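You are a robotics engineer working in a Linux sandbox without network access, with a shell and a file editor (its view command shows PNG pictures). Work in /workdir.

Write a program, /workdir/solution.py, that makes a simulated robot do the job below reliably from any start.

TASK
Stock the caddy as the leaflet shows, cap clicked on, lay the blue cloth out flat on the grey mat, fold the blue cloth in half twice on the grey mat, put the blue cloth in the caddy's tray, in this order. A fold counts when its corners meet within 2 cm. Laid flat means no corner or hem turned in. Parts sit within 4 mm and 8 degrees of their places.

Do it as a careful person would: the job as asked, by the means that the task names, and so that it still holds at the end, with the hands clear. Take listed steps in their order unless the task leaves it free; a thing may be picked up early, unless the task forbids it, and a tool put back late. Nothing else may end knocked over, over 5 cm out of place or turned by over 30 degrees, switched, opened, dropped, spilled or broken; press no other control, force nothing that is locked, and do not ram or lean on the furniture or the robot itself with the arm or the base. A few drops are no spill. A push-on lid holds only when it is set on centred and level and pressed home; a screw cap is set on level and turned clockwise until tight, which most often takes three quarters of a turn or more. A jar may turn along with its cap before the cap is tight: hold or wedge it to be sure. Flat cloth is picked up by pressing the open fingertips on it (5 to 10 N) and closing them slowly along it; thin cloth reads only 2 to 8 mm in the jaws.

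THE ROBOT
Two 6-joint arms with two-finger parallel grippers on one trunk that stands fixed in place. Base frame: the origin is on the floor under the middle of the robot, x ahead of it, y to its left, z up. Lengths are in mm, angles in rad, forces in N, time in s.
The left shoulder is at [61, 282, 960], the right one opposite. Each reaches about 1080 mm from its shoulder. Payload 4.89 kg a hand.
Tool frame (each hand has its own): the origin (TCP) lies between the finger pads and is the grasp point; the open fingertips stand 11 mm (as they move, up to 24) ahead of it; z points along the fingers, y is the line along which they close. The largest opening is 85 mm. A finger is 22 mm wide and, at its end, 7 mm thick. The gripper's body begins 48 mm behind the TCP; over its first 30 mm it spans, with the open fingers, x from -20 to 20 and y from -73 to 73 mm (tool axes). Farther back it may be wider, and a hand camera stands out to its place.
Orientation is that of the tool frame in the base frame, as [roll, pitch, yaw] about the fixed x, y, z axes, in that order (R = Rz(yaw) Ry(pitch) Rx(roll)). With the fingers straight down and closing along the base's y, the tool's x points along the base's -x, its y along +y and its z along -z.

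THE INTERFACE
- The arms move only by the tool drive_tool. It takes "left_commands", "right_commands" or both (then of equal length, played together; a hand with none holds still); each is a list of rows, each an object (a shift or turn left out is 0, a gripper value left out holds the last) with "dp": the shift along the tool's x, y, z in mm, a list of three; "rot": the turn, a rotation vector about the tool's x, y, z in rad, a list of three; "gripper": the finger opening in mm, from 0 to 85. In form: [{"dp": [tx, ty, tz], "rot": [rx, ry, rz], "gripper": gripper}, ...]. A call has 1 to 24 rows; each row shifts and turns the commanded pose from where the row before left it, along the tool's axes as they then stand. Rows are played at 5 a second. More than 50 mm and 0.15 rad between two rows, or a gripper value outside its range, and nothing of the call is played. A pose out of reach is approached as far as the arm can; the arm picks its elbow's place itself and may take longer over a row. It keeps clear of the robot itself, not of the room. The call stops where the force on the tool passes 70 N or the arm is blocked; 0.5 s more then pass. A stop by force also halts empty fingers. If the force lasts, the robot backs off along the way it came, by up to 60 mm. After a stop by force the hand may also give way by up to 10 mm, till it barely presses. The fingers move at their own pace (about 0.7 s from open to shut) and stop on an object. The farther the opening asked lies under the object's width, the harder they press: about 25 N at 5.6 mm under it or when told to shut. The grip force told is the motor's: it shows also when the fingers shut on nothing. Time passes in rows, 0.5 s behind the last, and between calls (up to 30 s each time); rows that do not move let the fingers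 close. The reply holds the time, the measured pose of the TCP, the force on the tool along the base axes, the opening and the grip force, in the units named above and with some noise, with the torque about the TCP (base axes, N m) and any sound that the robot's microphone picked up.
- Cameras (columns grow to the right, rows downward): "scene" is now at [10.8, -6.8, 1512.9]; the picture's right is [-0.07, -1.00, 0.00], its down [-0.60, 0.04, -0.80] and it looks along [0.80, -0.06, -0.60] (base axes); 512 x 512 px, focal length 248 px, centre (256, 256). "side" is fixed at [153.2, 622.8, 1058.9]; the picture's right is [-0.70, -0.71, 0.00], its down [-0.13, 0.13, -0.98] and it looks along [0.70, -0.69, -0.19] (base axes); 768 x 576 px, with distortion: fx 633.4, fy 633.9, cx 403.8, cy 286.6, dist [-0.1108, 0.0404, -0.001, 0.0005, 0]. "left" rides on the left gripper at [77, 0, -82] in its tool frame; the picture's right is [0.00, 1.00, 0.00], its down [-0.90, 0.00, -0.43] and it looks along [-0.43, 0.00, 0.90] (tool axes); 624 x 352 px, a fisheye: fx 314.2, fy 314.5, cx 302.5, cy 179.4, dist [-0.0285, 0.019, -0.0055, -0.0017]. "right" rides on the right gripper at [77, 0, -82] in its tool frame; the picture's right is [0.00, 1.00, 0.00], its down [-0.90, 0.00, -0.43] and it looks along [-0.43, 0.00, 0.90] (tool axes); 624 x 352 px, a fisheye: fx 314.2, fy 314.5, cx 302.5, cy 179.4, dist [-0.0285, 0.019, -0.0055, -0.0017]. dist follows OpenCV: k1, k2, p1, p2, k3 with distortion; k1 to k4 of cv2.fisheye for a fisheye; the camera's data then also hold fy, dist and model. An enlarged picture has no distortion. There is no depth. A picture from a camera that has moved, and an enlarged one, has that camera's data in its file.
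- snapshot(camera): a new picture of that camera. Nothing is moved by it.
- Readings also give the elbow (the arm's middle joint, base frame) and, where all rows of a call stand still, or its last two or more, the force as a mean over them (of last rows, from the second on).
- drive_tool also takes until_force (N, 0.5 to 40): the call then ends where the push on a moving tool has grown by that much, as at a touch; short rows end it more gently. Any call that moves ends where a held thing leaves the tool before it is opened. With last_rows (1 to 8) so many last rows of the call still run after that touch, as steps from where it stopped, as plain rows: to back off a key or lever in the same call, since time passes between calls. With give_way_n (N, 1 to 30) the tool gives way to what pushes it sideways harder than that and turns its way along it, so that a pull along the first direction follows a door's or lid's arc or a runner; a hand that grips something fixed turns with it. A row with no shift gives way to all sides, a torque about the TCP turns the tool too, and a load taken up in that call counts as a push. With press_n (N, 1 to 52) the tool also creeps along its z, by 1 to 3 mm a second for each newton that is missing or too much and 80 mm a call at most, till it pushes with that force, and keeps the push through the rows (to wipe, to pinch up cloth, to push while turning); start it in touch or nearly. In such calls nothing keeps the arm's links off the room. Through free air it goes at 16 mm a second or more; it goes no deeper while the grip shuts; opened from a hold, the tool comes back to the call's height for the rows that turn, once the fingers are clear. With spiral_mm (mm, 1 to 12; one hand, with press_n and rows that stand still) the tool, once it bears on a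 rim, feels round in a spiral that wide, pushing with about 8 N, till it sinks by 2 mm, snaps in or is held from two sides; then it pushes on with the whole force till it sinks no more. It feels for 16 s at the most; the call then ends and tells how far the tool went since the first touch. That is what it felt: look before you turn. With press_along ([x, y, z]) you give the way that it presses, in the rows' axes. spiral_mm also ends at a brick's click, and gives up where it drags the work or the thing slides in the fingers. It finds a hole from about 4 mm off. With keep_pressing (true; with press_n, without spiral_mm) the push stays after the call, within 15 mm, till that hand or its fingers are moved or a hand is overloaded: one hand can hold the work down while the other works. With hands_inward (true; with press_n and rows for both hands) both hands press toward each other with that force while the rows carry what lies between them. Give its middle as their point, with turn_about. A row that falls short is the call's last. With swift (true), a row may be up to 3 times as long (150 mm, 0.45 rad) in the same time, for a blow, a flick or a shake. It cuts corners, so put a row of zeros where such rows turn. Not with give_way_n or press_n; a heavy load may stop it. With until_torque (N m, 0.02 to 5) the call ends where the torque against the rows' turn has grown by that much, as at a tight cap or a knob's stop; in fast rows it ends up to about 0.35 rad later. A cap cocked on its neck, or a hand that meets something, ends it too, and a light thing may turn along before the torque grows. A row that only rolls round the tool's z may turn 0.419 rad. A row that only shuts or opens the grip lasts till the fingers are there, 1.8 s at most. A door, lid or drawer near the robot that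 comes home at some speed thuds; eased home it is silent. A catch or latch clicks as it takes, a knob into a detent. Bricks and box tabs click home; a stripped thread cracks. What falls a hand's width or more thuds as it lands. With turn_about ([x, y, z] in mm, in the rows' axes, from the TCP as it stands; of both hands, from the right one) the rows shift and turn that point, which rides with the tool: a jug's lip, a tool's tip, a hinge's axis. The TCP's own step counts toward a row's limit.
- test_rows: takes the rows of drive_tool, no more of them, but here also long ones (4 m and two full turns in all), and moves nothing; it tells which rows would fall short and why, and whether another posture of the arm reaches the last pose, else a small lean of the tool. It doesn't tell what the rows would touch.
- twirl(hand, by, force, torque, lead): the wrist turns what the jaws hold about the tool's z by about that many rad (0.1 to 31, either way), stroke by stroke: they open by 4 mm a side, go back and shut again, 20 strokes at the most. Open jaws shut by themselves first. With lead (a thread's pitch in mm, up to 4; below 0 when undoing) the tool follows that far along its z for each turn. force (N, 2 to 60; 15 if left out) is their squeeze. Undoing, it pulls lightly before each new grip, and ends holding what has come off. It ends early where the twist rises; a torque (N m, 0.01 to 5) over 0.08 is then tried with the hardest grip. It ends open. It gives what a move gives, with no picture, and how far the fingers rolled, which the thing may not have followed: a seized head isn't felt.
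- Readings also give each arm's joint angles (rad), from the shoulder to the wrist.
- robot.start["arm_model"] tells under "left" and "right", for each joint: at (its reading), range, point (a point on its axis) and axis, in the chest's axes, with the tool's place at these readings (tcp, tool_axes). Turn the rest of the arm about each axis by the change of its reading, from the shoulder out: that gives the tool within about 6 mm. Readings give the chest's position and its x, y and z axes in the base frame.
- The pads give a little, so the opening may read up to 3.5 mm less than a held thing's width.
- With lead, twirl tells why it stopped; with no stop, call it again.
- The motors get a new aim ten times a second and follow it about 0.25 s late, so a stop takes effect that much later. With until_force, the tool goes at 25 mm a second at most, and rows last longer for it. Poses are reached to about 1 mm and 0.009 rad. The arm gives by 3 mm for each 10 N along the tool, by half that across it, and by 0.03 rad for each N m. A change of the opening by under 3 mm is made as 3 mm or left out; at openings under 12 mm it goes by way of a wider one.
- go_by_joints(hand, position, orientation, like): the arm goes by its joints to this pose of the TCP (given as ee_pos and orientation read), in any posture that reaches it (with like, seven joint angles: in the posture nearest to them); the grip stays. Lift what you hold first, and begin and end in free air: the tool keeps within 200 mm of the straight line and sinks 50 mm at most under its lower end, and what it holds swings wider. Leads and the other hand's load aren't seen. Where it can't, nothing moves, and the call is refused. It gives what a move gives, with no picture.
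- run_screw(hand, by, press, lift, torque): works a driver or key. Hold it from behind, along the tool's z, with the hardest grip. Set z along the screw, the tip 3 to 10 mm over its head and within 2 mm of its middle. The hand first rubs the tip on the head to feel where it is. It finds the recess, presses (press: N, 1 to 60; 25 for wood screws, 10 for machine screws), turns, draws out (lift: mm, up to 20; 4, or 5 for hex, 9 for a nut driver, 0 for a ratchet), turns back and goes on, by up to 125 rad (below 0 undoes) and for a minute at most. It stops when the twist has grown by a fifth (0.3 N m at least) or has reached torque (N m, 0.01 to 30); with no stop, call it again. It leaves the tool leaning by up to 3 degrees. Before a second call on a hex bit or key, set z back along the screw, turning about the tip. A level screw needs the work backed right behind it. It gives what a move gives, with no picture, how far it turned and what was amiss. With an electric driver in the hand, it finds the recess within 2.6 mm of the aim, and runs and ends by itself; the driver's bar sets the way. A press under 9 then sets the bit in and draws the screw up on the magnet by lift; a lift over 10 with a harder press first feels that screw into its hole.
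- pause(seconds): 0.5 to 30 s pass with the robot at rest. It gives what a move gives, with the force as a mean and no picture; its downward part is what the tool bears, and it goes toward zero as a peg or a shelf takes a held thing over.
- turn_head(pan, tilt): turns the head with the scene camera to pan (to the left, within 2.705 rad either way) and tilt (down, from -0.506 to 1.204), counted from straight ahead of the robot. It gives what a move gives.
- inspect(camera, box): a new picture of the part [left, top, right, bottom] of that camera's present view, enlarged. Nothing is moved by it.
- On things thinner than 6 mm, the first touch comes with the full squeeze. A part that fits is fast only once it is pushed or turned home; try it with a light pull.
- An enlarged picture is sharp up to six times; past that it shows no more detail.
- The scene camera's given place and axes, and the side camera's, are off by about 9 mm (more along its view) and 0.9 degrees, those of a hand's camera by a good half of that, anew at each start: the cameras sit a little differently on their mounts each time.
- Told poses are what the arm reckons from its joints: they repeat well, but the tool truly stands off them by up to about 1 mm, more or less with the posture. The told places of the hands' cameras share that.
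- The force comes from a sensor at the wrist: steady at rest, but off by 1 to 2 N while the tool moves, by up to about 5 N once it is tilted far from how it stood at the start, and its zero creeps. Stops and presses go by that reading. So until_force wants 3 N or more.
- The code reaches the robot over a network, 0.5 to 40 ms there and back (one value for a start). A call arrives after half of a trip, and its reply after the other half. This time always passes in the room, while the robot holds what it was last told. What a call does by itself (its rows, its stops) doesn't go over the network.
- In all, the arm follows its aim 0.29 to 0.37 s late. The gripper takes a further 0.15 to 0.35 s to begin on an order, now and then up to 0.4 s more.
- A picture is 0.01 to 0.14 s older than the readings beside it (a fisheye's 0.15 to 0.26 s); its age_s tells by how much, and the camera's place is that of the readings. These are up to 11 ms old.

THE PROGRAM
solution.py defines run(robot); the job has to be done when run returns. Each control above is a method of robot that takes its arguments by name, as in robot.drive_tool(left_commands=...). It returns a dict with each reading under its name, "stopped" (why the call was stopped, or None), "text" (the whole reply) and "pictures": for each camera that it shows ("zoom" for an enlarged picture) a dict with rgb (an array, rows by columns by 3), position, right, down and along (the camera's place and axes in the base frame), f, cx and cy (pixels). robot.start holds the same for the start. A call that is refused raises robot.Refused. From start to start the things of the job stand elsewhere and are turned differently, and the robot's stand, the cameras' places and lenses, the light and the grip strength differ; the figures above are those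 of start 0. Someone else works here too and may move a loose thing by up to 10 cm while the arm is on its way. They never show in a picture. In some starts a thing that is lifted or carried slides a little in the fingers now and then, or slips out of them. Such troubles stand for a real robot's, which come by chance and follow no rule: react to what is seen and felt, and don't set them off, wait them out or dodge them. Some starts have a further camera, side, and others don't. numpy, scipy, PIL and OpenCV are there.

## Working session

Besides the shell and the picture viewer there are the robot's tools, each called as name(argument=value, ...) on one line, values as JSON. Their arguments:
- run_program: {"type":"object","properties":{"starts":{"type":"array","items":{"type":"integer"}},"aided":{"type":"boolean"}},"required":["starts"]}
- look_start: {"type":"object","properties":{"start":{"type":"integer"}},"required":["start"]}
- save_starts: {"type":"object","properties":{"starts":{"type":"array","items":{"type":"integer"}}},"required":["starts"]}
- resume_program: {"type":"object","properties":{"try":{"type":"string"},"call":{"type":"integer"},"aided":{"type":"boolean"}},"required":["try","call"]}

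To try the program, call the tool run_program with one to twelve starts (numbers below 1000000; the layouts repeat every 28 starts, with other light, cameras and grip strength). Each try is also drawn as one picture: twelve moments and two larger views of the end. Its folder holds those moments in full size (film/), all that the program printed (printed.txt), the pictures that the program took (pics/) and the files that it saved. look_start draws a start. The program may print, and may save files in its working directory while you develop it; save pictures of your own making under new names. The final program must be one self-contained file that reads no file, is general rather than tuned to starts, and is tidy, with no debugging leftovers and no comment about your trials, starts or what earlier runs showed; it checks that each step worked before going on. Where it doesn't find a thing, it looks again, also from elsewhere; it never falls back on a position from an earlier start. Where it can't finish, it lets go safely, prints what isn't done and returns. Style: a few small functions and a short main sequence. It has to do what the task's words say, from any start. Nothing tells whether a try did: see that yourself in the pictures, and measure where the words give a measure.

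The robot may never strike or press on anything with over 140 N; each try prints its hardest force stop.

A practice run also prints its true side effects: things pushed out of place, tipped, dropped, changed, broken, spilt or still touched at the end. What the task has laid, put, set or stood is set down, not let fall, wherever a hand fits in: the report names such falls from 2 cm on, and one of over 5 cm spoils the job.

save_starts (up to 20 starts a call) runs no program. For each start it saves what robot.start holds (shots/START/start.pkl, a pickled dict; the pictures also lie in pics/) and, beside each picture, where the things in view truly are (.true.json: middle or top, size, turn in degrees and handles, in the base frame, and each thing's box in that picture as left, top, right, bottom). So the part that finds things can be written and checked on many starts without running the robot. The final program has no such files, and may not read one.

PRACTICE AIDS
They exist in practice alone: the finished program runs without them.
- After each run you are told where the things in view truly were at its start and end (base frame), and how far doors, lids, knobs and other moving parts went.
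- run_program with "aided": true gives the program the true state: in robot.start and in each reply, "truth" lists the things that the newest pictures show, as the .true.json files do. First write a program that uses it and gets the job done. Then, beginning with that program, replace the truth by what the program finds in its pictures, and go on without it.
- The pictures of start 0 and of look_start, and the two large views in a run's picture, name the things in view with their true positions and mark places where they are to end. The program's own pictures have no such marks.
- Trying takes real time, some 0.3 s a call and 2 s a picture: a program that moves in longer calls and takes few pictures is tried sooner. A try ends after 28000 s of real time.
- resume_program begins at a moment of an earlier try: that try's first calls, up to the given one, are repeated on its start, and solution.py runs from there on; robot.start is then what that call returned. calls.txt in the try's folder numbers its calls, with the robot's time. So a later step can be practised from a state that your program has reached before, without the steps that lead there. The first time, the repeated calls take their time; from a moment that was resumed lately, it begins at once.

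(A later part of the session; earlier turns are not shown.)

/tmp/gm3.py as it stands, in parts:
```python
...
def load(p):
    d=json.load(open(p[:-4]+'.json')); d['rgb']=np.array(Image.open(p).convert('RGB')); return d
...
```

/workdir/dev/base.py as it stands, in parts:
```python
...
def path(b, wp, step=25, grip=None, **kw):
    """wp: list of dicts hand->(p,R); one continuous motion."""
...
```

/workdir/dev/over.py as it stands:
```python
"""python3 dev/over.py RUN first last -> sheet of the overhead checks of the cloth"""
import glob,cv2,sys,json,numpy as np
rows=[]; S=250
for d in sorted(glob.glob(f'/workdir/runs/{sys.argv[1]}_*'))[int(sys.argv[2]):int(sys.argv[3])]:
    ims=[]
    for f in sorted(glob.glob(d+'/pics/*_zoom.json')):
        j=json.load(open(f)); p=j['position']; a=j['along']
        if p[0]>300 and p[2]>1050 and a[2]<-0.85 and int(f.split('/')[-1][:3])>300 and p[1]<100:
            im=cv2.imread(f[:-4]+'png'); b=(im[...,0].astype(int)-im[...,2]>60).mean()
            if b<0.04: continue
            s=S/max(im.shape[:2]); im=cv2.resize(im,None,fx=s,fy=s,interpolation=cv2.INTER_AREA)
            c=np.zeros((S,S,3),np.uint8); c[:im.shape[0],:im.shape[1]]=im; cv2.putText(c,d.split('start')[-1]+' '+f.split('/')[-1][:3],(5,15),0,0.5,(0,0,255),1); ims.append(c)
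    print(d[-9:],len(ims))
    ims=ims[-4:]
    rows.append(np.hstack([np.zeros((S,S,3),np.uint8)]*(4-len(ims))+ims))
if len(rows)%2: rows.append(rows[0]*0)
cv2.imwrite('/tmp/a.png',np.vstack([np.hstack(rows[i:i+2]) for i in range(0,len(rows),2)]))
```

View /tmp/a.png

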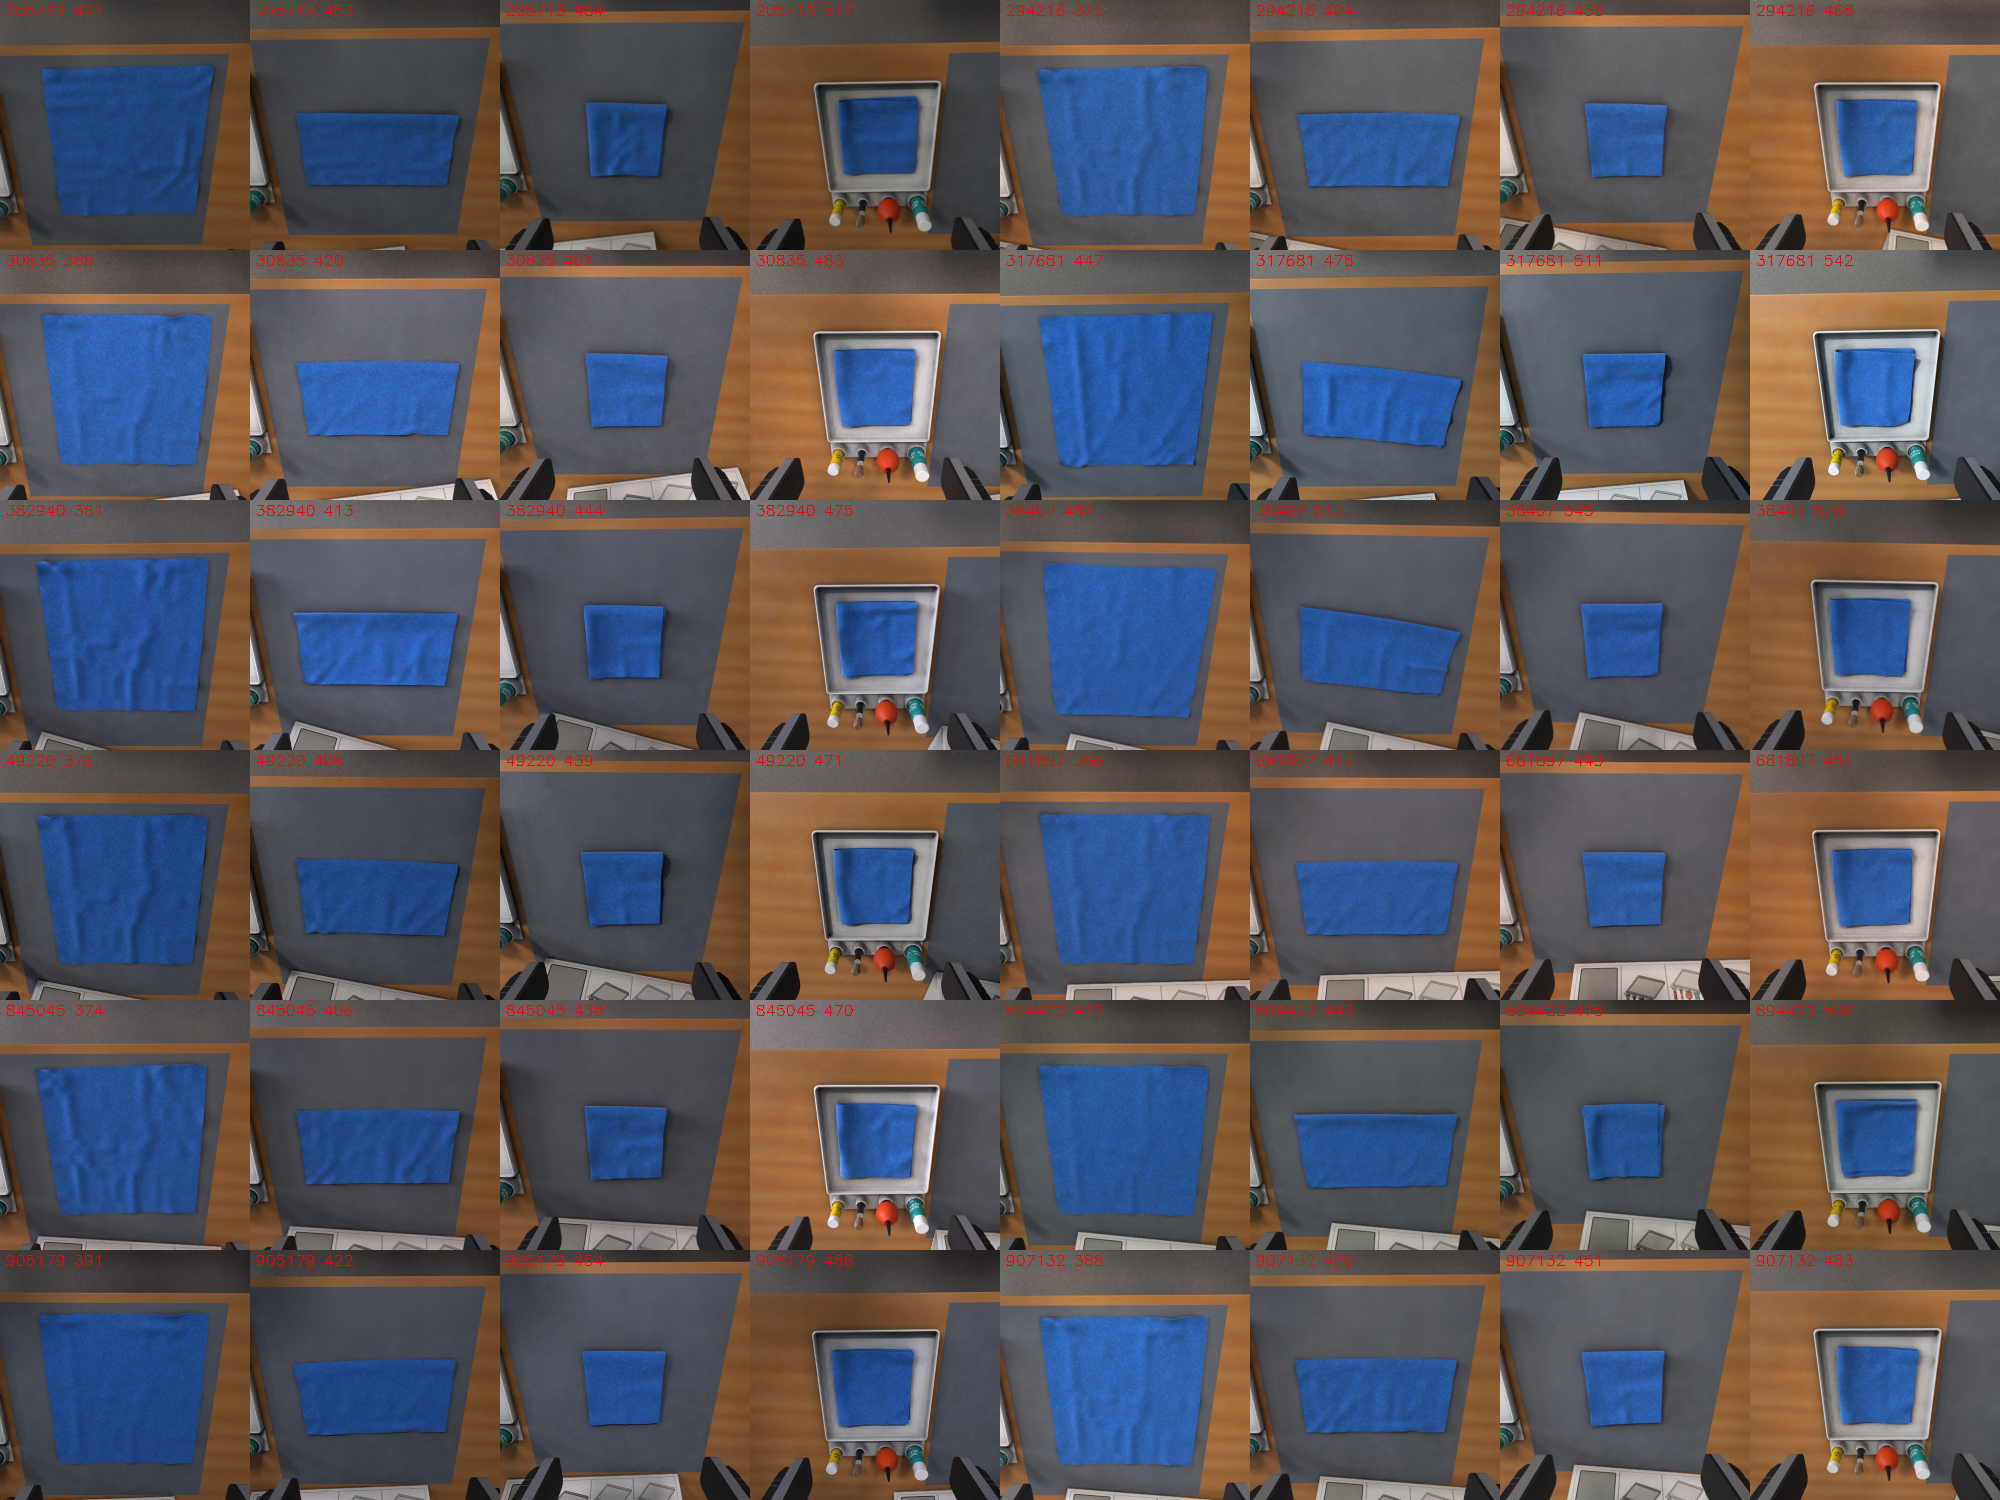

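run_program(starts=[822191,278475,294654,721874,884154,10681,402026,244523,271792,506928,684155,95293])

```text
start 822191: the program ran to its end; ended at 812 s after 423 calls; force stops 0; side effects: none; picture: runs/113_start822191/film.png
truly, at the start (base frame, mm): screen cleaner middle [833.0, 202.0, 786.0], turned -88.0 degrees; dust blower middle [902.0, 281.0, 796.0], turned -96.0 degrees; lens brush middle [956.0, 180.0, 787.0], turned -123.0 degrees; swab tube middle [836.0, 260.0, 781.0], turned -74.0 degrees; sprayer cap middle [885.0, 198.0, 753.0], turned -108.0 degrees; blue cloth middle [756.0, 256.0, 757.0], its own corners [[801.0, 354.0, 741.0], [755.0, 279.0, 741.0], [644.0, 172.0, 741.0], [820.0, 243.0, 741.0]], 21% lying open; grey mat top [825.0, -50.0, 740.0], turned -90.0 degrees; caddy's tray top [775.0, -372.0, 744.0], turned -90.0 degrees; screen care caddy middle [800.0, -372.0, 753.0], turned -90.0 degrees
truly, at the end (base frame, mm): screen cleaner middle [909.0, -290.0, 790.0], turned -87.0 degrees; dust blower middle [909.0, -353.0, 800.0], turned -101.0 degrees; lens brush middle [908.0, -409.0, 791.0], turned -122.0 degrees; swab tube middle [908.0, -459.0, 785.0], turned -74.0 degrees; sprayer cap middle [909.0, -290.0, 829.0], turned -108.0 degrees; blue cloth middle [773.0, -375.0, 748.0], its own corners [[842.0, -304.0, 745.0], [843.0, -306.0, 753.0], [841.0, -298.0, 750.0], [836.0, -298.0, 747.0]], 26% lying open; grey mat top [825.0, -50.0, 740.0], turned -90.0 degrees; caddy's tray top [775.0, -372.0, 744.0], turned -90.0 degrees; screen care caddy middle [800.0, -372.0, 753.0], turned -90.0 degrees

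start 278475: the program ran to its end; ended at 835 s after 434 calls; force stops 0; side effects: none; picture: runs/113_start278475/film.png
truly, at the start (base frame, mm): screen cleaner middle [866.0, 301.0, 786.0], turned -108.0 degrees; dust blower middle [1015.0, 248.0, 796.0], turned -104.0 degrees; lens brush middle [935.0, 163.0, 787.0], turned -90.0 degrees; swab tube middle [852.0, 244.0, 781.0], turned -81.0 degrees; sprayer cap middle [862.0, 166.0, 753.0], turned -72.0 degrees; blue cloth middle [756.0, 256.0, 757.0], its own corners [[801.0, 354.0, 741.0], [755.0, 279.0, 741.0], [644.0, 172.0, 741.0], [820.0, 243.0, 741.0]], 21% lying open; grey mat top [825.0, -50.0, 740.0], turned -90.0 degrees; caddy's tray top [775.0, -372.0, 744.0], turned -90.0 degrees; screen care caddy middle [800.0, -372.0, 753.0], turned -90.0 degrees
truly, at the end (base frame, mm): screen cleaner middle [908.0, -290.0, 790.0], turned -109.0 degrees; dust blower middle [910.0, -353.0, 800.0], turned -105.0 degrees; lens brush middle [909.0, -409.0, 791.0], turned -90.0 degrees; swab tube middle [909.0, -459.0, 785.0], turned -81.0 degrees; sprayer cap middle [908.0, -290.0, 829.0], turned -74.0 degrees; blue cloth middle [774.0, -376.0, 748.0], its own corners [[845.0, -308.0, 745.0], [846.0, -309.0, 754.0], [848.0, -305.0, 750.0], [841.0, -303.0, 745.0]], 26% lying open; grey mat top [825.0, -50.0, 740.0], turned -90.0 degrees; caddy's tray top [775.0, -372.0, 744.0], turned -90.0 degrees; screen care caddy middle [800.0, -372.0, 753.0], turned -90.0 degrees

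start 294654: the program ran to its end; ended at 871 s after 448 calls; force stops 0; side effects: none; picture: runs/113_start294654/film.png
truly, at the start (base frame, mm): screen cleaner middle [850.0, 239.0, 786.0], turned -103.0 degrees; dust blower middle [923.0, 257.0, 796.0], turned -53.0 degrees; lens brush middle [946.0, 166.0, 787.0], turned -95.0 degrees; swab tube middle [1038.0, 342.0, 781.0], turned -116.0 degrees; sprayer cap middle [884.0, 161.0, 753.0], turned -74.0 degrees; blue cloth middle [756.0, 256.0, 757.0], its own corners [[801.0, 354.0, 741.0], [755.0, 279.0, 741.0], [644.0, 172.0, 741.0], [820.0, 243.0, 741.0]], 21% lying open; grey mat top [825.0, -50.0, 740.0], turned -90.0 degrees; caddy's tray top [775.0, -372.0, 744.0], turned -90.0 degrees
truly, at the end (base frame, mm): screen cleaner middle [907.0, -290.0, 790.0], turned -103.0 degrees; dust blower middle [907.0, -352.0, 800.0], turned -53.0 degrees; lens brush middle [907.0, -409.0, 791.0], turned -95.0 degrees; swab tube middle [907.0, -458.0, 785.0], turned -117.0 degrees; sprayer cap middle [907.0, -290.0, 829.0], turned -75.0 degrees; blue cloth middle [774.0, -381.0, 748.0], its own corners [[847.0, -310.0, 750.0], [844.0, -308.0, 748.0], [846.0, -306.0, 746.0], [839.0, -313.0, 745.0]], 25% lying open; grey mat top [825.0, -50.0, 740.0], turned -90.0 degrees; caddy's tray top [774.0, -372.0, 744.0], turned -90.0 degrees; screen care caddy middle [799.0, -372.0, 753.0], turned -90.0 degrees

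start 721874: the program ran to its end; ended at 1080 s after 531 calls; force stops 0; side effects: none; picture: runs/113_start721874/film.png
truly, at the start (base frame, mm): screen cleaner middle [945.0, 303.0, 786.0], turned -123.0 degrees; dust blower middle [941.0, 228.0, 796.0], turned -82.0 degrees; lens brush middle [830.0, 167.0, 787.0], turned -58.0 degrees; swab tube middle [824.0, 351.0, 781.0], turned -59.0 degrees; sprayer cap middle [848.0, 224.0, 753.0], turned -79.0 degrees; blue cloth middle [756.0, 256.0, 757.0], its own corners [[801.0, 354.0, 741.0], [755.0, 279.0, 741.0], [644.0, 172.0, 741.0], [820.0, 243.0, 741.0]], 21% lying open; grey mat top [825.0, -50.0, 740.0], turned -90.0 degrees; caddy's tray top [775.0, -372.0, 744.0], turned -90.0 degrees; screen care caddy middle [800.0, -372.0, 753.0], turned -90.0 degrees
truly, at the end (base frame, mm): screen cleaner middle [910.0, -290.0, 790.0], turned -124.0 degrees; dust blower middle [908.0, -353.0, 800.0], turned -81.0 degrees; lens brush middle [909.0, -408.0, 791.0], turned -57.0 degrees; swab tube middle [909.0, -459.0, 785.0], turned -60.0 degrees; sprayer cap middle [910.0, -290.0, 829.0], turned -78.0 degrees; blue cloth middle [773.0, -377.0, 748.0], its own corners [[842.0, -308.0, 745.0], [845.0, -307.0, 751.0], [845.0, -303.0, 750.0], [838.0, -299.0, 745.0]], 26% lying open; grey mat top [825.0, -50.0, 740.0], turned -90.0 degrees; caddy's tray top [775.0, -372.0, 744.0], turned -90.0 degrees; screen care caddy middle [800.0, -372.0, 753.0], turned -90.0 degrees

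start 884154: the program ran to its end; ended at 1096 s after 550 calls; force stops 0; side effects: none; picture: runs/113_start884154/film.png
truly, at the start (base frame, mm): screen cleaner middle [932.0, 308.0, 786.0], turned -115.0 degrees; dust blower middle [863.0, 282.0, 796.0], turned -110.0 degrees; lens brush middle [935.0, 169.0, 787.0], turned -102.0 degrees; swab tube middle [917.0, 367.0, 781.0], turned -75.0 degrees; sprayer cap middle [828.0, 169.0, 753.0], turned -108.0 degrees; blue cloth middle [756.0, 256.0, 757.0], its own corners [[801.0, 354.0, 741.0], [755.0, 279.0, 741.0], [644.0, 172.0, 741.0], [820.0, 243.0, 741.0]], 21% lying open; grey mat top [825.0, -50.0, 740.0], turned -90.0 degrees; caddy's tray top [775.0, -372.0, 744.0], turned -90.0 degrees; screen care caddy middle [800.0, -372.0, 753.0], turned -90.0 degrees
truly, at the end (base frame, mm): screen cleaner middle [908.0, -288.0, 790.0], turned -108.0 degrees; dust blower middle [907.0, -352.0, 800.0], turned -109.0 degrees; lens brush middle [907.0, -407.0, 791.0], turned -102.0 degrees; swab tube middle [908.0, -457.0, 785.0], turned -77.0 degrees; sprayer cap middle [908.0, -288.0, 829.0], turned -108.0 degrees; blue cloth middle [773.0, -370.0, 748.0], its own corners [[847.0, -306.0, 745.0], [844.0, -301.0, 749.0], [842.0, -296.0, 747.0], [843.0, -297.0, 746.0]], 26% lying open; grey mat top [825.0, -50.0, 740.0], turned -90.0 degrees; caddy's tray top [774.0, -372.0, 744.0], turned -90.0 degrees; screen care caddy middle [799.0, -372.0, 753.0], turned -90.0 degrees

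start 10681: the program ran to its end; ended at 977 s after 495 calls; force stops 0; side effects: none; picture: runs/113_start10681/film.png
truly, at the start (base frame, mm): screen cleaner middle [916.0, 299.0, 786.0], turned -79.0 degrees; dust blower middle [863.0, 237.0, 796.0], turned -76.0 degrees; lens brush middle [950.0, 206.0, 787.0], turned -115.0 degrees; swab tube middle [980.0, 343.0, 781.0], turned -63.0 degrees; sprayer cap middle [819.0, 174.0, 753.0], turned -65.0 degrees; blue cloth middle [756.0, 256.0, 757.0], its own corners [[801.0, 354.0, 741.0], [755.0, 279.0, 741.0], [644.0, 172.0, 741.0], [820.0, 243.0, 741.0]], 21% lying open; grey mat top [825.0, -50.0, 740.0], turned -90.0 degrees; caddy's tray top [775.0, -372.0, 744.0], turned -90.0 degrees
truly, at the end (base frame, mm): screen cleaner middle [907.0, -289.0, 790.0], turned -79.0 degrees; dust blower middle [907.0, -353.0, 800.0], turned -75.0 degrees; lens brush middle [907.0, -408.0, 791.0], turned -115.0 degrees; swab tube middle [907.0, -458.0, 785.0], turned -63.0 degrees; sprayer cap middle [907.0, -289.0, 829.0], turned -65.0 degrees; blue cloth middle [771.0, -376.0, 748.0], its own corners [[845.0, -307.0, 749.0], [841.0, -307.0, 748.0], [842.0, -301.0, 746.0], [835.0, -308.0, 745.0]], 26% lying open; grey mat top [825.0, -50.0, 740.0], turned -90.0 degrees; caddy's tray top [774.0, -372.0, 744.0], turned -90.0 degrees; screen care caddy middle [799.0, -372.0, 753.0], turned -90.0 degrees

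start 402026: the program ran to its end; ended at 852 s after 448 calls; force stops 0; side effects: none; picture: runs/113_start402026/film.png
truly, at the start (base frame, mm): screen cleaner middle [837.0, 355.0, 786.0], turned -72.0 degrees; dust blower middle [867.0, 267.0, 796.0], turned -64.0 degrees; lens brush middle [825.0, 197.0, 787.0], turned -100.0 degrees; swab tube middle [951.0, 243.0, 781.0], turned -56.0 degrees; sprayer cap middle [921.0, 175.0, 753.0], turned -79.0 degrees; blue cloth middle [756.0, 256.0, 757.0], its own corners [[801.0, 354.0, 741.0], [755.0, 279.0, 741.0], [644.0, 172.0, 741.0], [820.0, 243.0, 741.0]], 21% lying open; grey mat top [825.0, -50.0, 740.0], turned -90.0 degrees; caddy's tray top [775.0, -372.0, 744.0], turned -90.0 degrees; screen care caddy middle [800.0, -372.0, 753.0], turned -90.0 degrees
truly, at the end (base frame, mm): screen cleaner middle [908.0, -289.0, 790.0], turned -76.0 degrees; dust blower middle [908.0, -352.0, 800.0], turned -64.0 degrees; lens brush middle [909.0, -409.0, 791.0], turned -101.0 degrees; swab tube middle [909.0, -459.0, 785.0], turned -57.0 degrees; sprayer cap middle [908.0, -289.0, 829.0], turned -78.0 degrees; blue cloth middle [770.0, -370.0, 748.0], its own corners [[841.0, -296.0, 748.0], [840.0, -295.0, 746.0], [837.0, -294.0, 745.0], [836.0, -304.0, 745.0]], 27% lying open; grey mat top [825.0, -50.0, 740.0], turned -90.0 degrees; caddy's tray top [775.0, -372.0, 744.0], turned -90.0 degrees; screen care caddy middle [800.0, -372.0, 753.0], turned -90.0 degrees

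start 244523: the program ran to its end; ended at 851 s after 441 calls; force stops 0; side effects: none; picture: runs/113_start244523/film.png
truly, at the start (base frame, mm): screen cleaner middle [833.0, 202.0, 786.0], turned -88.0 degrees; dust blower middle [902.0, 281.0, 796.0], turned -96.0 degrees; lens brush middle [956.0, 180.0, 787.0], turned -123.0 degrees; swab tube middle [836.0, 260.0, 781.0], turned -74.0 degrees; sprayer cap middle [885.0, 198.0, 753.0], turned -108.0 degrees; blue cloth middle [756.0, 256.0, 757.0], its own corners [[801.0, 354.0, 741.0], [755.0, 279.0, 741.0], [644.0, 172.0, 741.0], [820.0, 243.0, 741.0]], 21% lying open; grey mat top [825.0, -50.0, 740.0], turned -90.0 degrees; caddy's tray top [775.0, -372.0, 744.0], turned -90.0 degrees; screen care caddy middle [800.0, -372.0, 753.0], turned -90.0 degrees
truly, at the end (base frame, mm): screen cleaner middle [907.0, -291.0, 790.0], turned -147.0 degrees; dust blower middle [908.0, -353.0, 800.0], turned -96.0 degrees; lens brush middle [908.0, -409.0, 791.0], turned -122.0 degrees; swab tube middle [908.0, -459.0, 785.0], turned -74.0 degrees; sprayer cap middle [907.0, -291.0, 829.0], turned -107.0 degrees; blue cloth middle [775.0, -387.0, 748.0], its own corners [[846.0, -317.0, 745.0], [843.0, -317.0, 754.0], [843.0, -310.0, 750.0], [840.0, -311.0, 748.0]], 26% lying open; grey mat top [825.0, -50.0, 740.0], turned -90.0 degrees; caddy's tray top [774.0, -372.0, 744.0], turned -90.0 degrees; screen care caddy middle [799.0, -372.0, 753.0], turned -90.0 degrees

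start 271792: the program ran to its end; ended at 894 s after 465 calls; force stops 0; side effects: none; picture: runs/113_start271792/film.png
truly, at the start (base frame, mm): screen cleaner middle [972.0, 298.0, 786.0], turned -62.0 degrees; dust blower middle [905.0, 245.0, 796.0], turned -85.0 degrees; lens brush middle [935.0, 174.0, 787.0], turned -92.0 degrees; swab tube middle [859.0, 341.0, 781.0], turned -66.0 degrees; sprayer cap middle [835.0, 171.0, 753.0], turned -85.0 degrees; blue cloth middle [756.0, 256.0, 757.0], its own corners [[801.0, 354.0, 741.0], [755.0, 279.0, 741.0], [644.0, 172.0, 741.0], [820.0, 243.0, 741.0]], 21% lying open; grey mat top [825.0, -50.0, 740.0], turned -90.0 degrees; caddy's tray top [775.0, -372.0, 744.0], turned -90.0 degrees; screen care caddy middle [800.0, -372.0, 753.0], turned -90.0 degrees
truly, at the end (base frame, mm): screen cleaner middle [907.0, -290.0, 790.0], turned -63.0 degrees; dust blower middle [907.0, -353.0, 800.0], turned -84.0 degrees; lens brush middle [907.0, -408.0, 791.0], turned -101.0 degrees; swab tube middle [908.0, -459.0, 785.0], turned -65.0 degrees; sprayer cap middle [907.0, -290.0, 829.0], turned -72.0 degrees; blue cloth middle [775.0, -371.0, 748.0], its own corners [[847.0, -304.0, 745.0], [846.0, -303.0, 754.0], [847.0, -299.0, 750.0], [842.0, -299.0, 748.0]], 25% lying open; grey mat top [825.0, -50.0, 740.0], turned -90.0 degrees; caddy's tray top [774.0, -372.0, 744.0], turned -90.0 degrees; screen care caddy middle [799.0, -372.0, 753.0], turned -90.0 degrees

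start 506928: the program ran to its end; ended at 906 s after 464 calls; force stops 0; side effects: none; picture: runs/113_start506928/film.png
truly, at the start (base frame, mm): screen cleaner middle [837.0, 293.0, 786.0], turned -98.0 degrees; dust blower middle [898.0, 281.0, 796.0], turned -104.0 degrees; lens brush middle [944.0, 192.0, 787.0], turned -86.0 degrees; swab tube middle [871.0, 369.0, 781.0], turned -53.0 degrees; sprayer cap middle [862.0, 179.0, 753.0], turned -121.0 degrees; blue cloth middle [756.0, 256.0, 757.0], its own corners [[801.0, 354.0, 741.0], [755.0, 279.0, 741.0], [644.0, 172.0, 741.0], [820.0, 243.0, 741.0]], 21% lying open; grey mat top [825.0, -50.0, 740.0], turned -90.0 degrees; caddy's tray top [775.0, -372.0, 744.0], turned -90.0 degrees
truly, at the end (base frame, mm): screen cleaner middle [908.0, -290.0, 790.0], turned -99.0 degrees; dust blower middle [910.0, -354.0, 800.0], turned -104.0 degrees; lens brush middle [908.0, -409.0, 791.0], turned -86.0 degrees; swab tube middle [908.0, -458.0, 785.0], turned -53.0 degrees; sprayer cap middle [908.0, -290.0, 829.0], turned -121.0 degrees; blue cloth middle [770.0, -377.0, 748.0], its own corners [[837.0, -309.0, 745.0], [843.0, -310.0, 753.0], [843.0, -305.0, 745.0], [831.0, -299.0, 747.0]], 27% lying open; grey mat top [825.0, -50.0, 740.0], turned -90.0 degrees; caddy's tray top [775.0, -372.0, 744.0], turned -90.0 degrees; screen care caddy middle [800.0, -372.0, 753.0], turned -90.0 degrees

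start 684155: the program ran to its end; ended at 838 s after 440 calls; force stops 0; side effects: none; picture: runs/113_start684155/film.png
truly, at the start (base frame, mm): screen cleaner middle [1017.0, 274.0, 786.0], turned -91.0 degrees; dust blower middle [879.0, 230.0, 796.0], turned -98.0 degrees; lens brush middle [944.0, 190.0, 787.0], turned -130.0 degrees; swab tube middle [958.0, 297.0, 781.0], turned -54.0 degrees; sprayer cap middle [826.0, 161.0, 753.0], turned -88.0 degrees; blue cloth middle [756.0, 256.0, 757.0], its own corners [[801.0, 354.0, 741.0], [755.0, 279.0, 741.0], [644.0, 172.0, 741.0], [820.0, 243.0, 741.0]], 21% lying open; grey mat top [825.0, -50.0, 740.0], turned -90.0 degrees; caddy's tray top [775.0, -372.0, 744.0], turned -90.0 degrees; screen care caddy middle [800.0, -372.0, 753.0], turned -90.0 degrees
truly, at the end (base frame, mm): screen cleaner middle [906.0, -289.0, 790.0], turned -91.0 degrees; dust blower middle [907.0, -353.0, 800.0], turned -99.0 degrees; lens brush middle [906.0, -408.0, 791.0], turned -129.0 degrees; swab tube middle [906.0, -458.0, 785.0], turned -54.0 degrees; sprayer cap middle [906.0, -289.0, 829.0], turned -88.0 degrees; blue cloth middle [772.0, -378.0, 748.0], its own corners [[843.0, -309.0, 745.0], [842.0, -309.0, 754.0], [842.0, -304.0, 750.0], [837.0, -303.0, 747.0]], 26% lying open; grey mat top [825.0, -50.0, 740.0], turned -90.0 degrees; caddy's tray top [773.0, -372.0, 744.0], turned -90.0 degrees; screen care caddy middle [798.0, -372.0, 753.0], turned -90.0 degrees

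start 95293: the program ran to its end; ended at 839 s after 442 calls; force stops 0; side effects: none; picture: runs/113_start95293/film.png
truly, at the start (base frame, mm): screen cleaner middle [833.0, 190.0, 786.0], turned -98.0 degrees; dust blower middle [927.0, 246.0, 796.0], turned -68.0 degrees; lens brush middle [978.0, 187.0, 787.0], turned -103.0 degrees; swab tube middle [858.0, 281.0, 781.0], turned -81.0 degrees; sprayer cap middle [899.0, 161.0, 753.0], turned -85.0 degrees; blue cloth middle [756.0, 256.0, 757.0], its own corners [[801.0, 354.0, 741.0], [755.0, 279.0, 741.0], [644.0, 172.0, 741.0], [820.0, 243.0, 741.0]], 21% lying open; grey mat top [825.0, -50.0, 740.0], turned -90.0 degrees; caddy's tray top [775.0, -372.0, 744.0], turned -90.0 degrees; screen care caddy middle [800.0, -372.0, 753.0], turned -90.0 degrees
truly, at the end (base frame, mm): screen cleaner middle [906.0, -291.0, 790.0], turned -99.0 degrees; dust blower middle [907.0, -352.0, 800.0], turned -69.0 degrees; lens brush middle [906.0, -409.0, 791.0], turned -103.0 degrees; swab tube middle [906.0, -458.0, 785.0], turned -81.0 degrees; sprayer cap middle [906.0, -291.0, 829.0], turned -84.0 degrees; blue cloth middle [771.0, -376.0, 748.0], its own corners [[839.0, -305.0, 745.0], [843.0, -306.0, 752.0], [839.0, -301.0, 752.0], [834.0, -298.0, 747.0]], 26% lying open; grey mat top [825.0, -50.0, 740.0], turned -90.0 degrees; caddy's tray top [773.0, -373.0, 744.0], turned -90.0 degrees; screen care caddy middle [798.0, -373.0, 753.0], turned -90.0 degrees
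```

```bash
cd /workdir; python3 dev/over.py 113 0 12; cat runs/113_*/printed.txt; cmp solution.py dev/sol112.py && echo same; python3 - <<'PY'
import numpy as np, itertools
C={822191:[[842,-304,745],[843,-306,753],[841,-298,750],[836,-298,747]],278475:[[845,-308,745],[846,-309,754],[848,-305,750],[841,-303,745]],294654:[[847,-310,750],[844,-308,748],[846,-306,746],[839,-313,745]],721874:[[842,-308,745],[845,-307,751],[845,-303,750],[838,-299,745]],884154:[[847,-306,745],[844,-301,749],[842,-296,747],[843,-297,746]],10681:[[845,-307,749],[841,-307,748],[842,-301,746],[835,-308,745]],402026:[[841,-296,748],[840,-295,746],[837,-294,745],[836,-304,745]],244523:[[846,-317,745],[843,-317,754],[843,-310,750],[840,-311,748]],271792:[[847,-304,745],[846,-303,754],[847,-299,750],[842,-299,748]],506928:[[837,-309,745],[843,-310,753],[843,-305,745],[831,-299,747]],684155:[[843,-309,745],[842,-309,754],[842,-304,750],[837,-303,747]],95293:[[839,-305,745],[843,-306,752],[839,-301,752],[834,-298,747]],894422:[[845,-310,745],[831,-303,755],[843,-303,747],[843,-303,746]],382940:[[844,-306,745],[836,-297,755],[841,-296,746],[841,-298,745]],317681:[[843,-303,745],[845,-305,746],[848,-308,745],[820,-334,745]]}
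print({k:round(max(np.linalg.norm(np.subtract(a,b)) for a,b in itertools.combinations(v,2)),1) for k,v in C.items()})
PY
```

```text
tart10681 4
art244523 4
art271792 4
art278475 4
art294654 4
art402026 4
art506928 4
art684155 4
art721874 4
art822191 4
art884154 4
tart95293 4
same
{822191: np.float64(12.2), 278475: np.float64(11.9), 294654: np.float64(9.9), 721874: np.float64(12.2), 884154: np.float64(11.4), 10681: np.float64(10.8), 402026: np.float64(10.0), 244523: np.float64(9.5), 271792: np.float64(9.1), 506928: np.float64(17.3), 684155: np.float64(10.5), 95293: np.float64(13.0), 894422: np.float64(18.6), 382940: np.float64(15.7), 317681: np.float64(38.6)}
```

View /tmp/a.png

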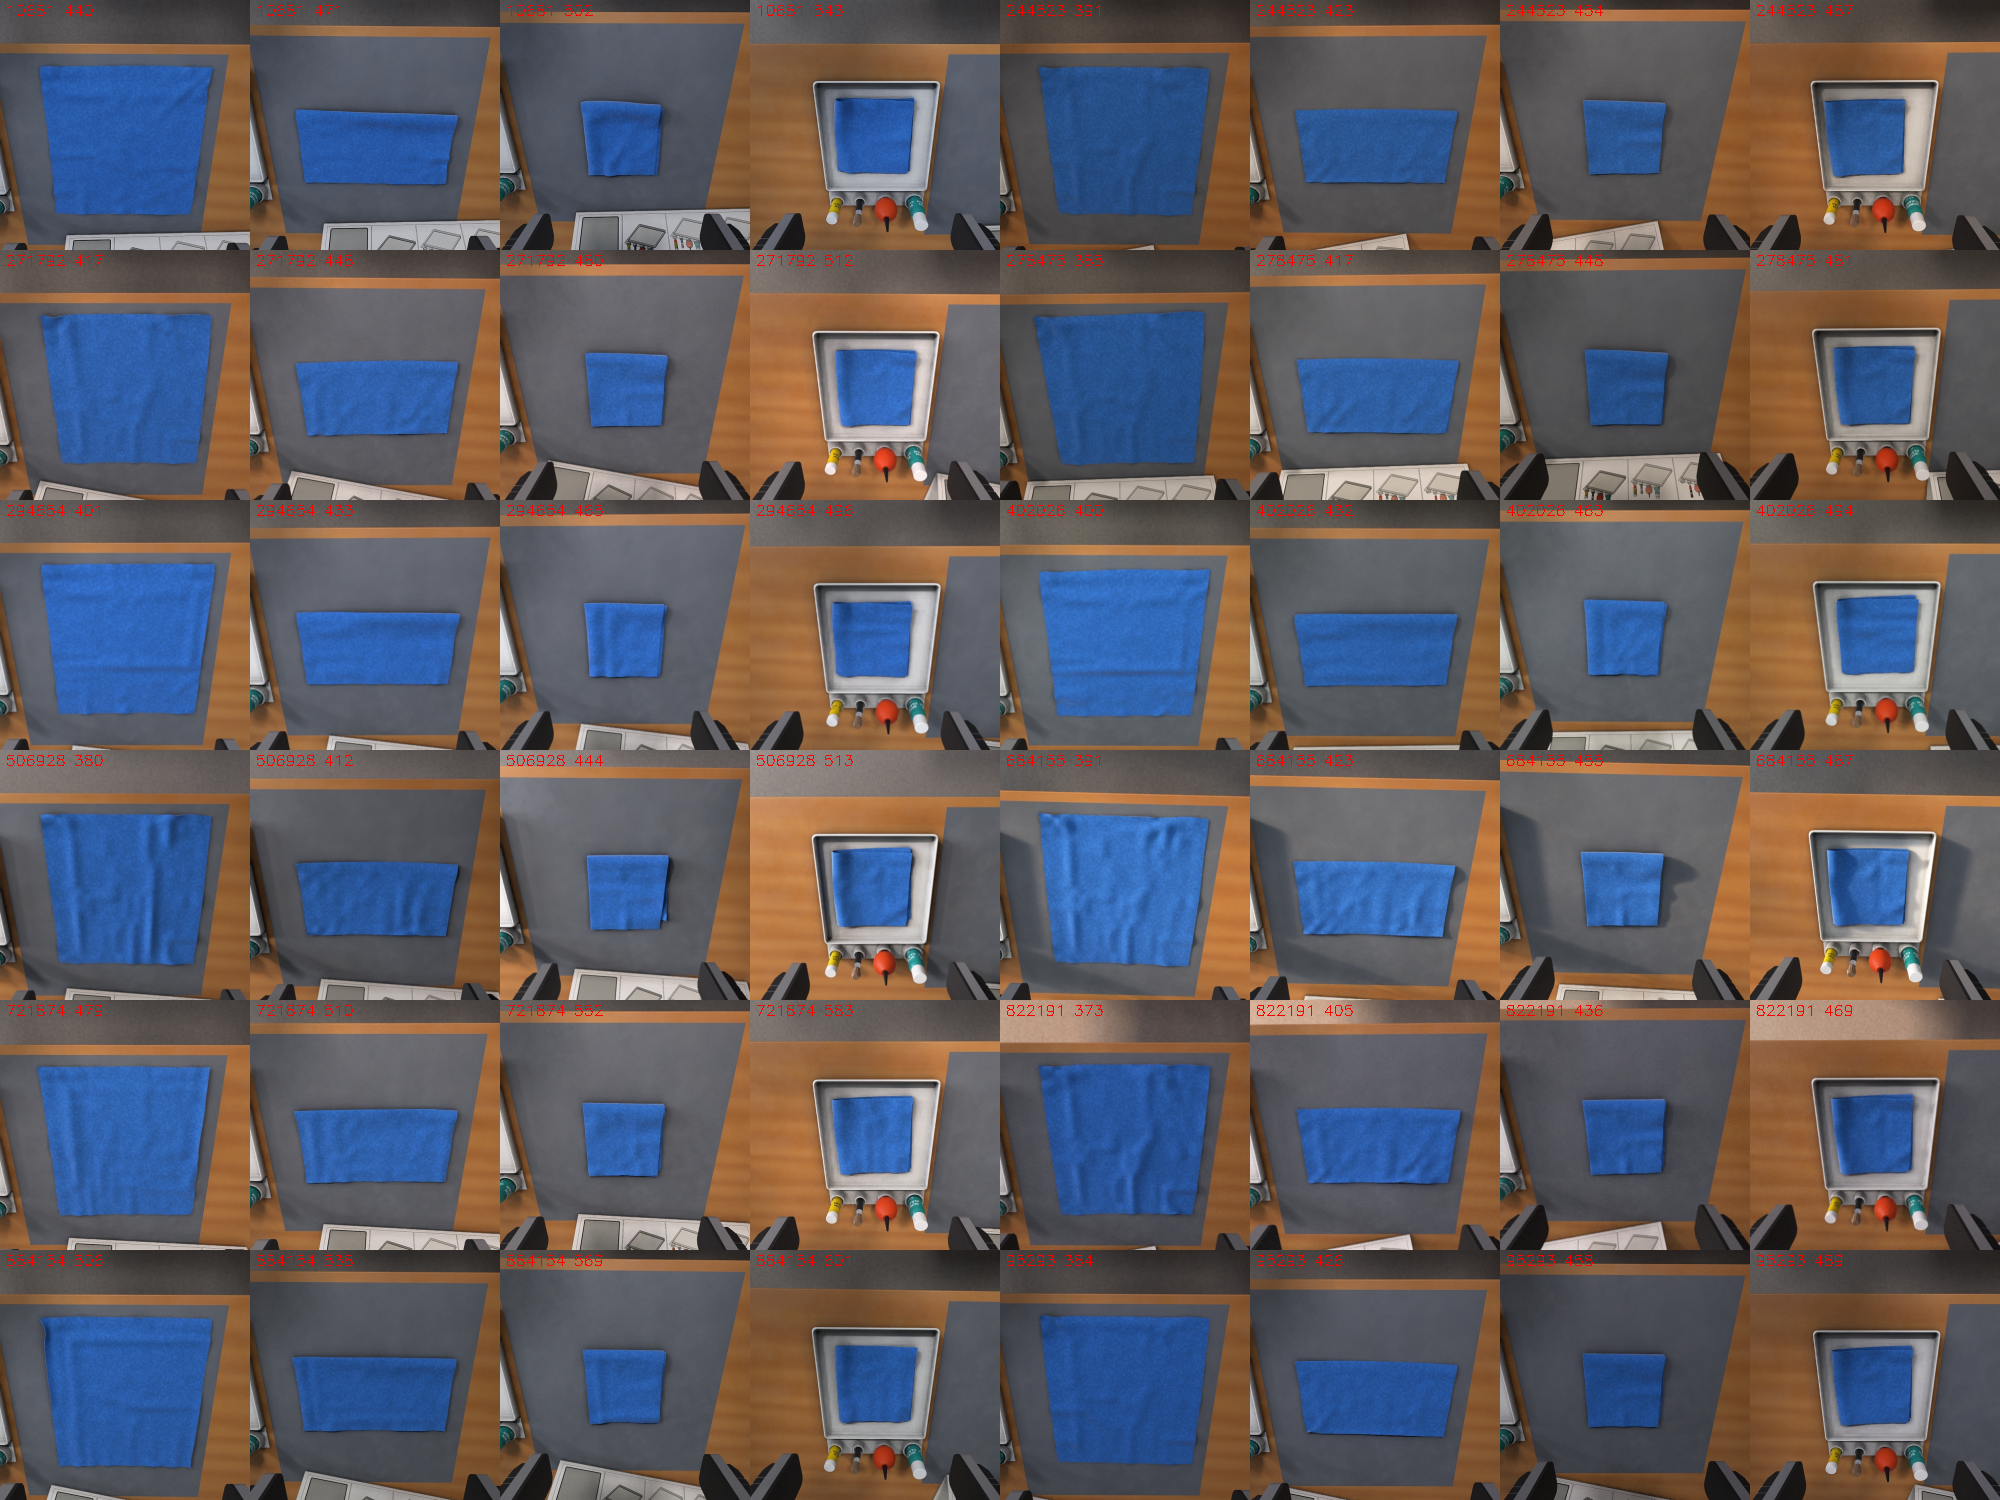

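```bash
cd /workdir; python3 - <<'PY'
import glob,json,cv2,numpy as np,os
rows=[]
for d in sorted(glob.glob('runs/11[23]_*')):
    fs=sorted(glob.glob(d+'/pics/*.png'))
    # stocking ends with the last wide look of the right hand but one
    wide=[f for f in fs if f.endswith(('_right.png','_left.png'))]
    head=[f for f in fs if f.endswith('zoom.png') and json.load(open(f[:-4]+'.json'))['position'][0]<300]
    last=int(os.path.basename(wide[-2])[:3])
    hs=[f for f in head if int(os.path.basename(f)[:3])<last]
    print(d, 'stock calls',last,'wide',len(wide),'head',len(hs),'total',sum(1 for _ in open(d+'/calls.txt')))
PY
```

```text
runs/112_start205713 stock calls 328 wide 37 head 14 total 469
runs/112_start294216 stock calls 303 wide 36 head 7 total 422
runs/112_start30835 stock calls 304 wide 36 head 7 total 437
runs/112_start317681 stock calls 295 wide 36 head 7 total 493
runs/112_start382940 stock calls 295 wide 36 head 7 total 429
runs/112_start38407 stock calls 345 wide 38 head 14 total 527
runs/112_start49220 stock calls 305 wide 36 head 7 total 423
runs/112_start681897 stock calls 301 wide 36 head 7 total 435
runs/112_start845045 stock calls 304 wide 36 head 7 total 425
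runs/112_start894422 stock calls 343 wide 38 head 17 total 459
runs/112_start905179 stock calls 305 wide 36 head 7 total 439
runs/112_start907132 stock calls 304 wide 36 head 7 total 436
runs/113_start10681 stock calls 296 wide 37 head 7 total 495
runs/113_start244523 stock calls 306 wide 37 head 9 total 441
runs/113_start271792 stock calls 332 wide 38 head 14 total 465
runs/113_start278475 stock calls 300 wide 36 head 7 total 434
runs/113_start294654 stock calls 305 wide 36 head 7 total 448
runs/113_start402026 stock calls 304 wide 36 head 7 total 448
runs/113_start506928 stock calls 296 wide 35 head 7 total 464
runs/113_start684155 stock calls 307 wide 37 head 9 total 440
runs/113_start721874 stock calls 303 wide 36 head 7 total 531
runs/113_start822191 stock calls 303 wide 37 head 12 total 423
runs/113_start884154 stock calls 332 wide 38 head 16 total 550
runs/113_start95293 stock calls 299 wide 36 head 7 total 442
```

```bash
cd /workdir; python3 - <<'PY'
import glob,json,cv2,numpy as np,os
rows=[]
for n in ('112_start205713','112_start38407','112_start894422','113_start244523','113_start271792','113_start684155','113_start822191','113_start884154'):
    fs=sorted(glob.glob(f'runs/{n}/pics/*.png'))
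    wide=[f for f in fs if f.endswith(('_right.png','_left.png'))]
    last=int(os.path.basename(wide[-2])[:3])
    hs=[f for f in fs if f.endswith('zoom.png') and json.load(open(f[:-4]+'.json'))['position'][0]<300 and 40<int(os.path.basename(f)[:3])<last]
    ims=[]
    for f in hs:
        j=json.load(open(f[:-4]+'.json')); a=np.array(j['along'])
        im=cv2.imread(f); 
        r=np.array(j['right']);d=np.array(j['down'])
        ray=a+r*(im.shape[1]/2-j['cx'])/j['f']+d*(im.shape[0]/2-j['cy'])/j['f']
        y=j['position'][1]+ray[1]*(740-j['position'][2])/ray[2]
        if y>-200:
            im=cv2.resize(im,(280,280),interpolation=cv2.INTER_AREA); cv2.putText(im,n[9:]+' '+os.path.basename(f)[:3],(4,14),0,0.5,(0,255,255),1); ims.append(im)
    ims=ims[:7]+[np.zeros((280,280,3),np.uint8)]*(7-len(ims[:7])); rows.append(np.hstack(ims))
cv2.imwrite('/tmp/a.png',np.vstack(rows))
PY
```

```text
(no output)
```

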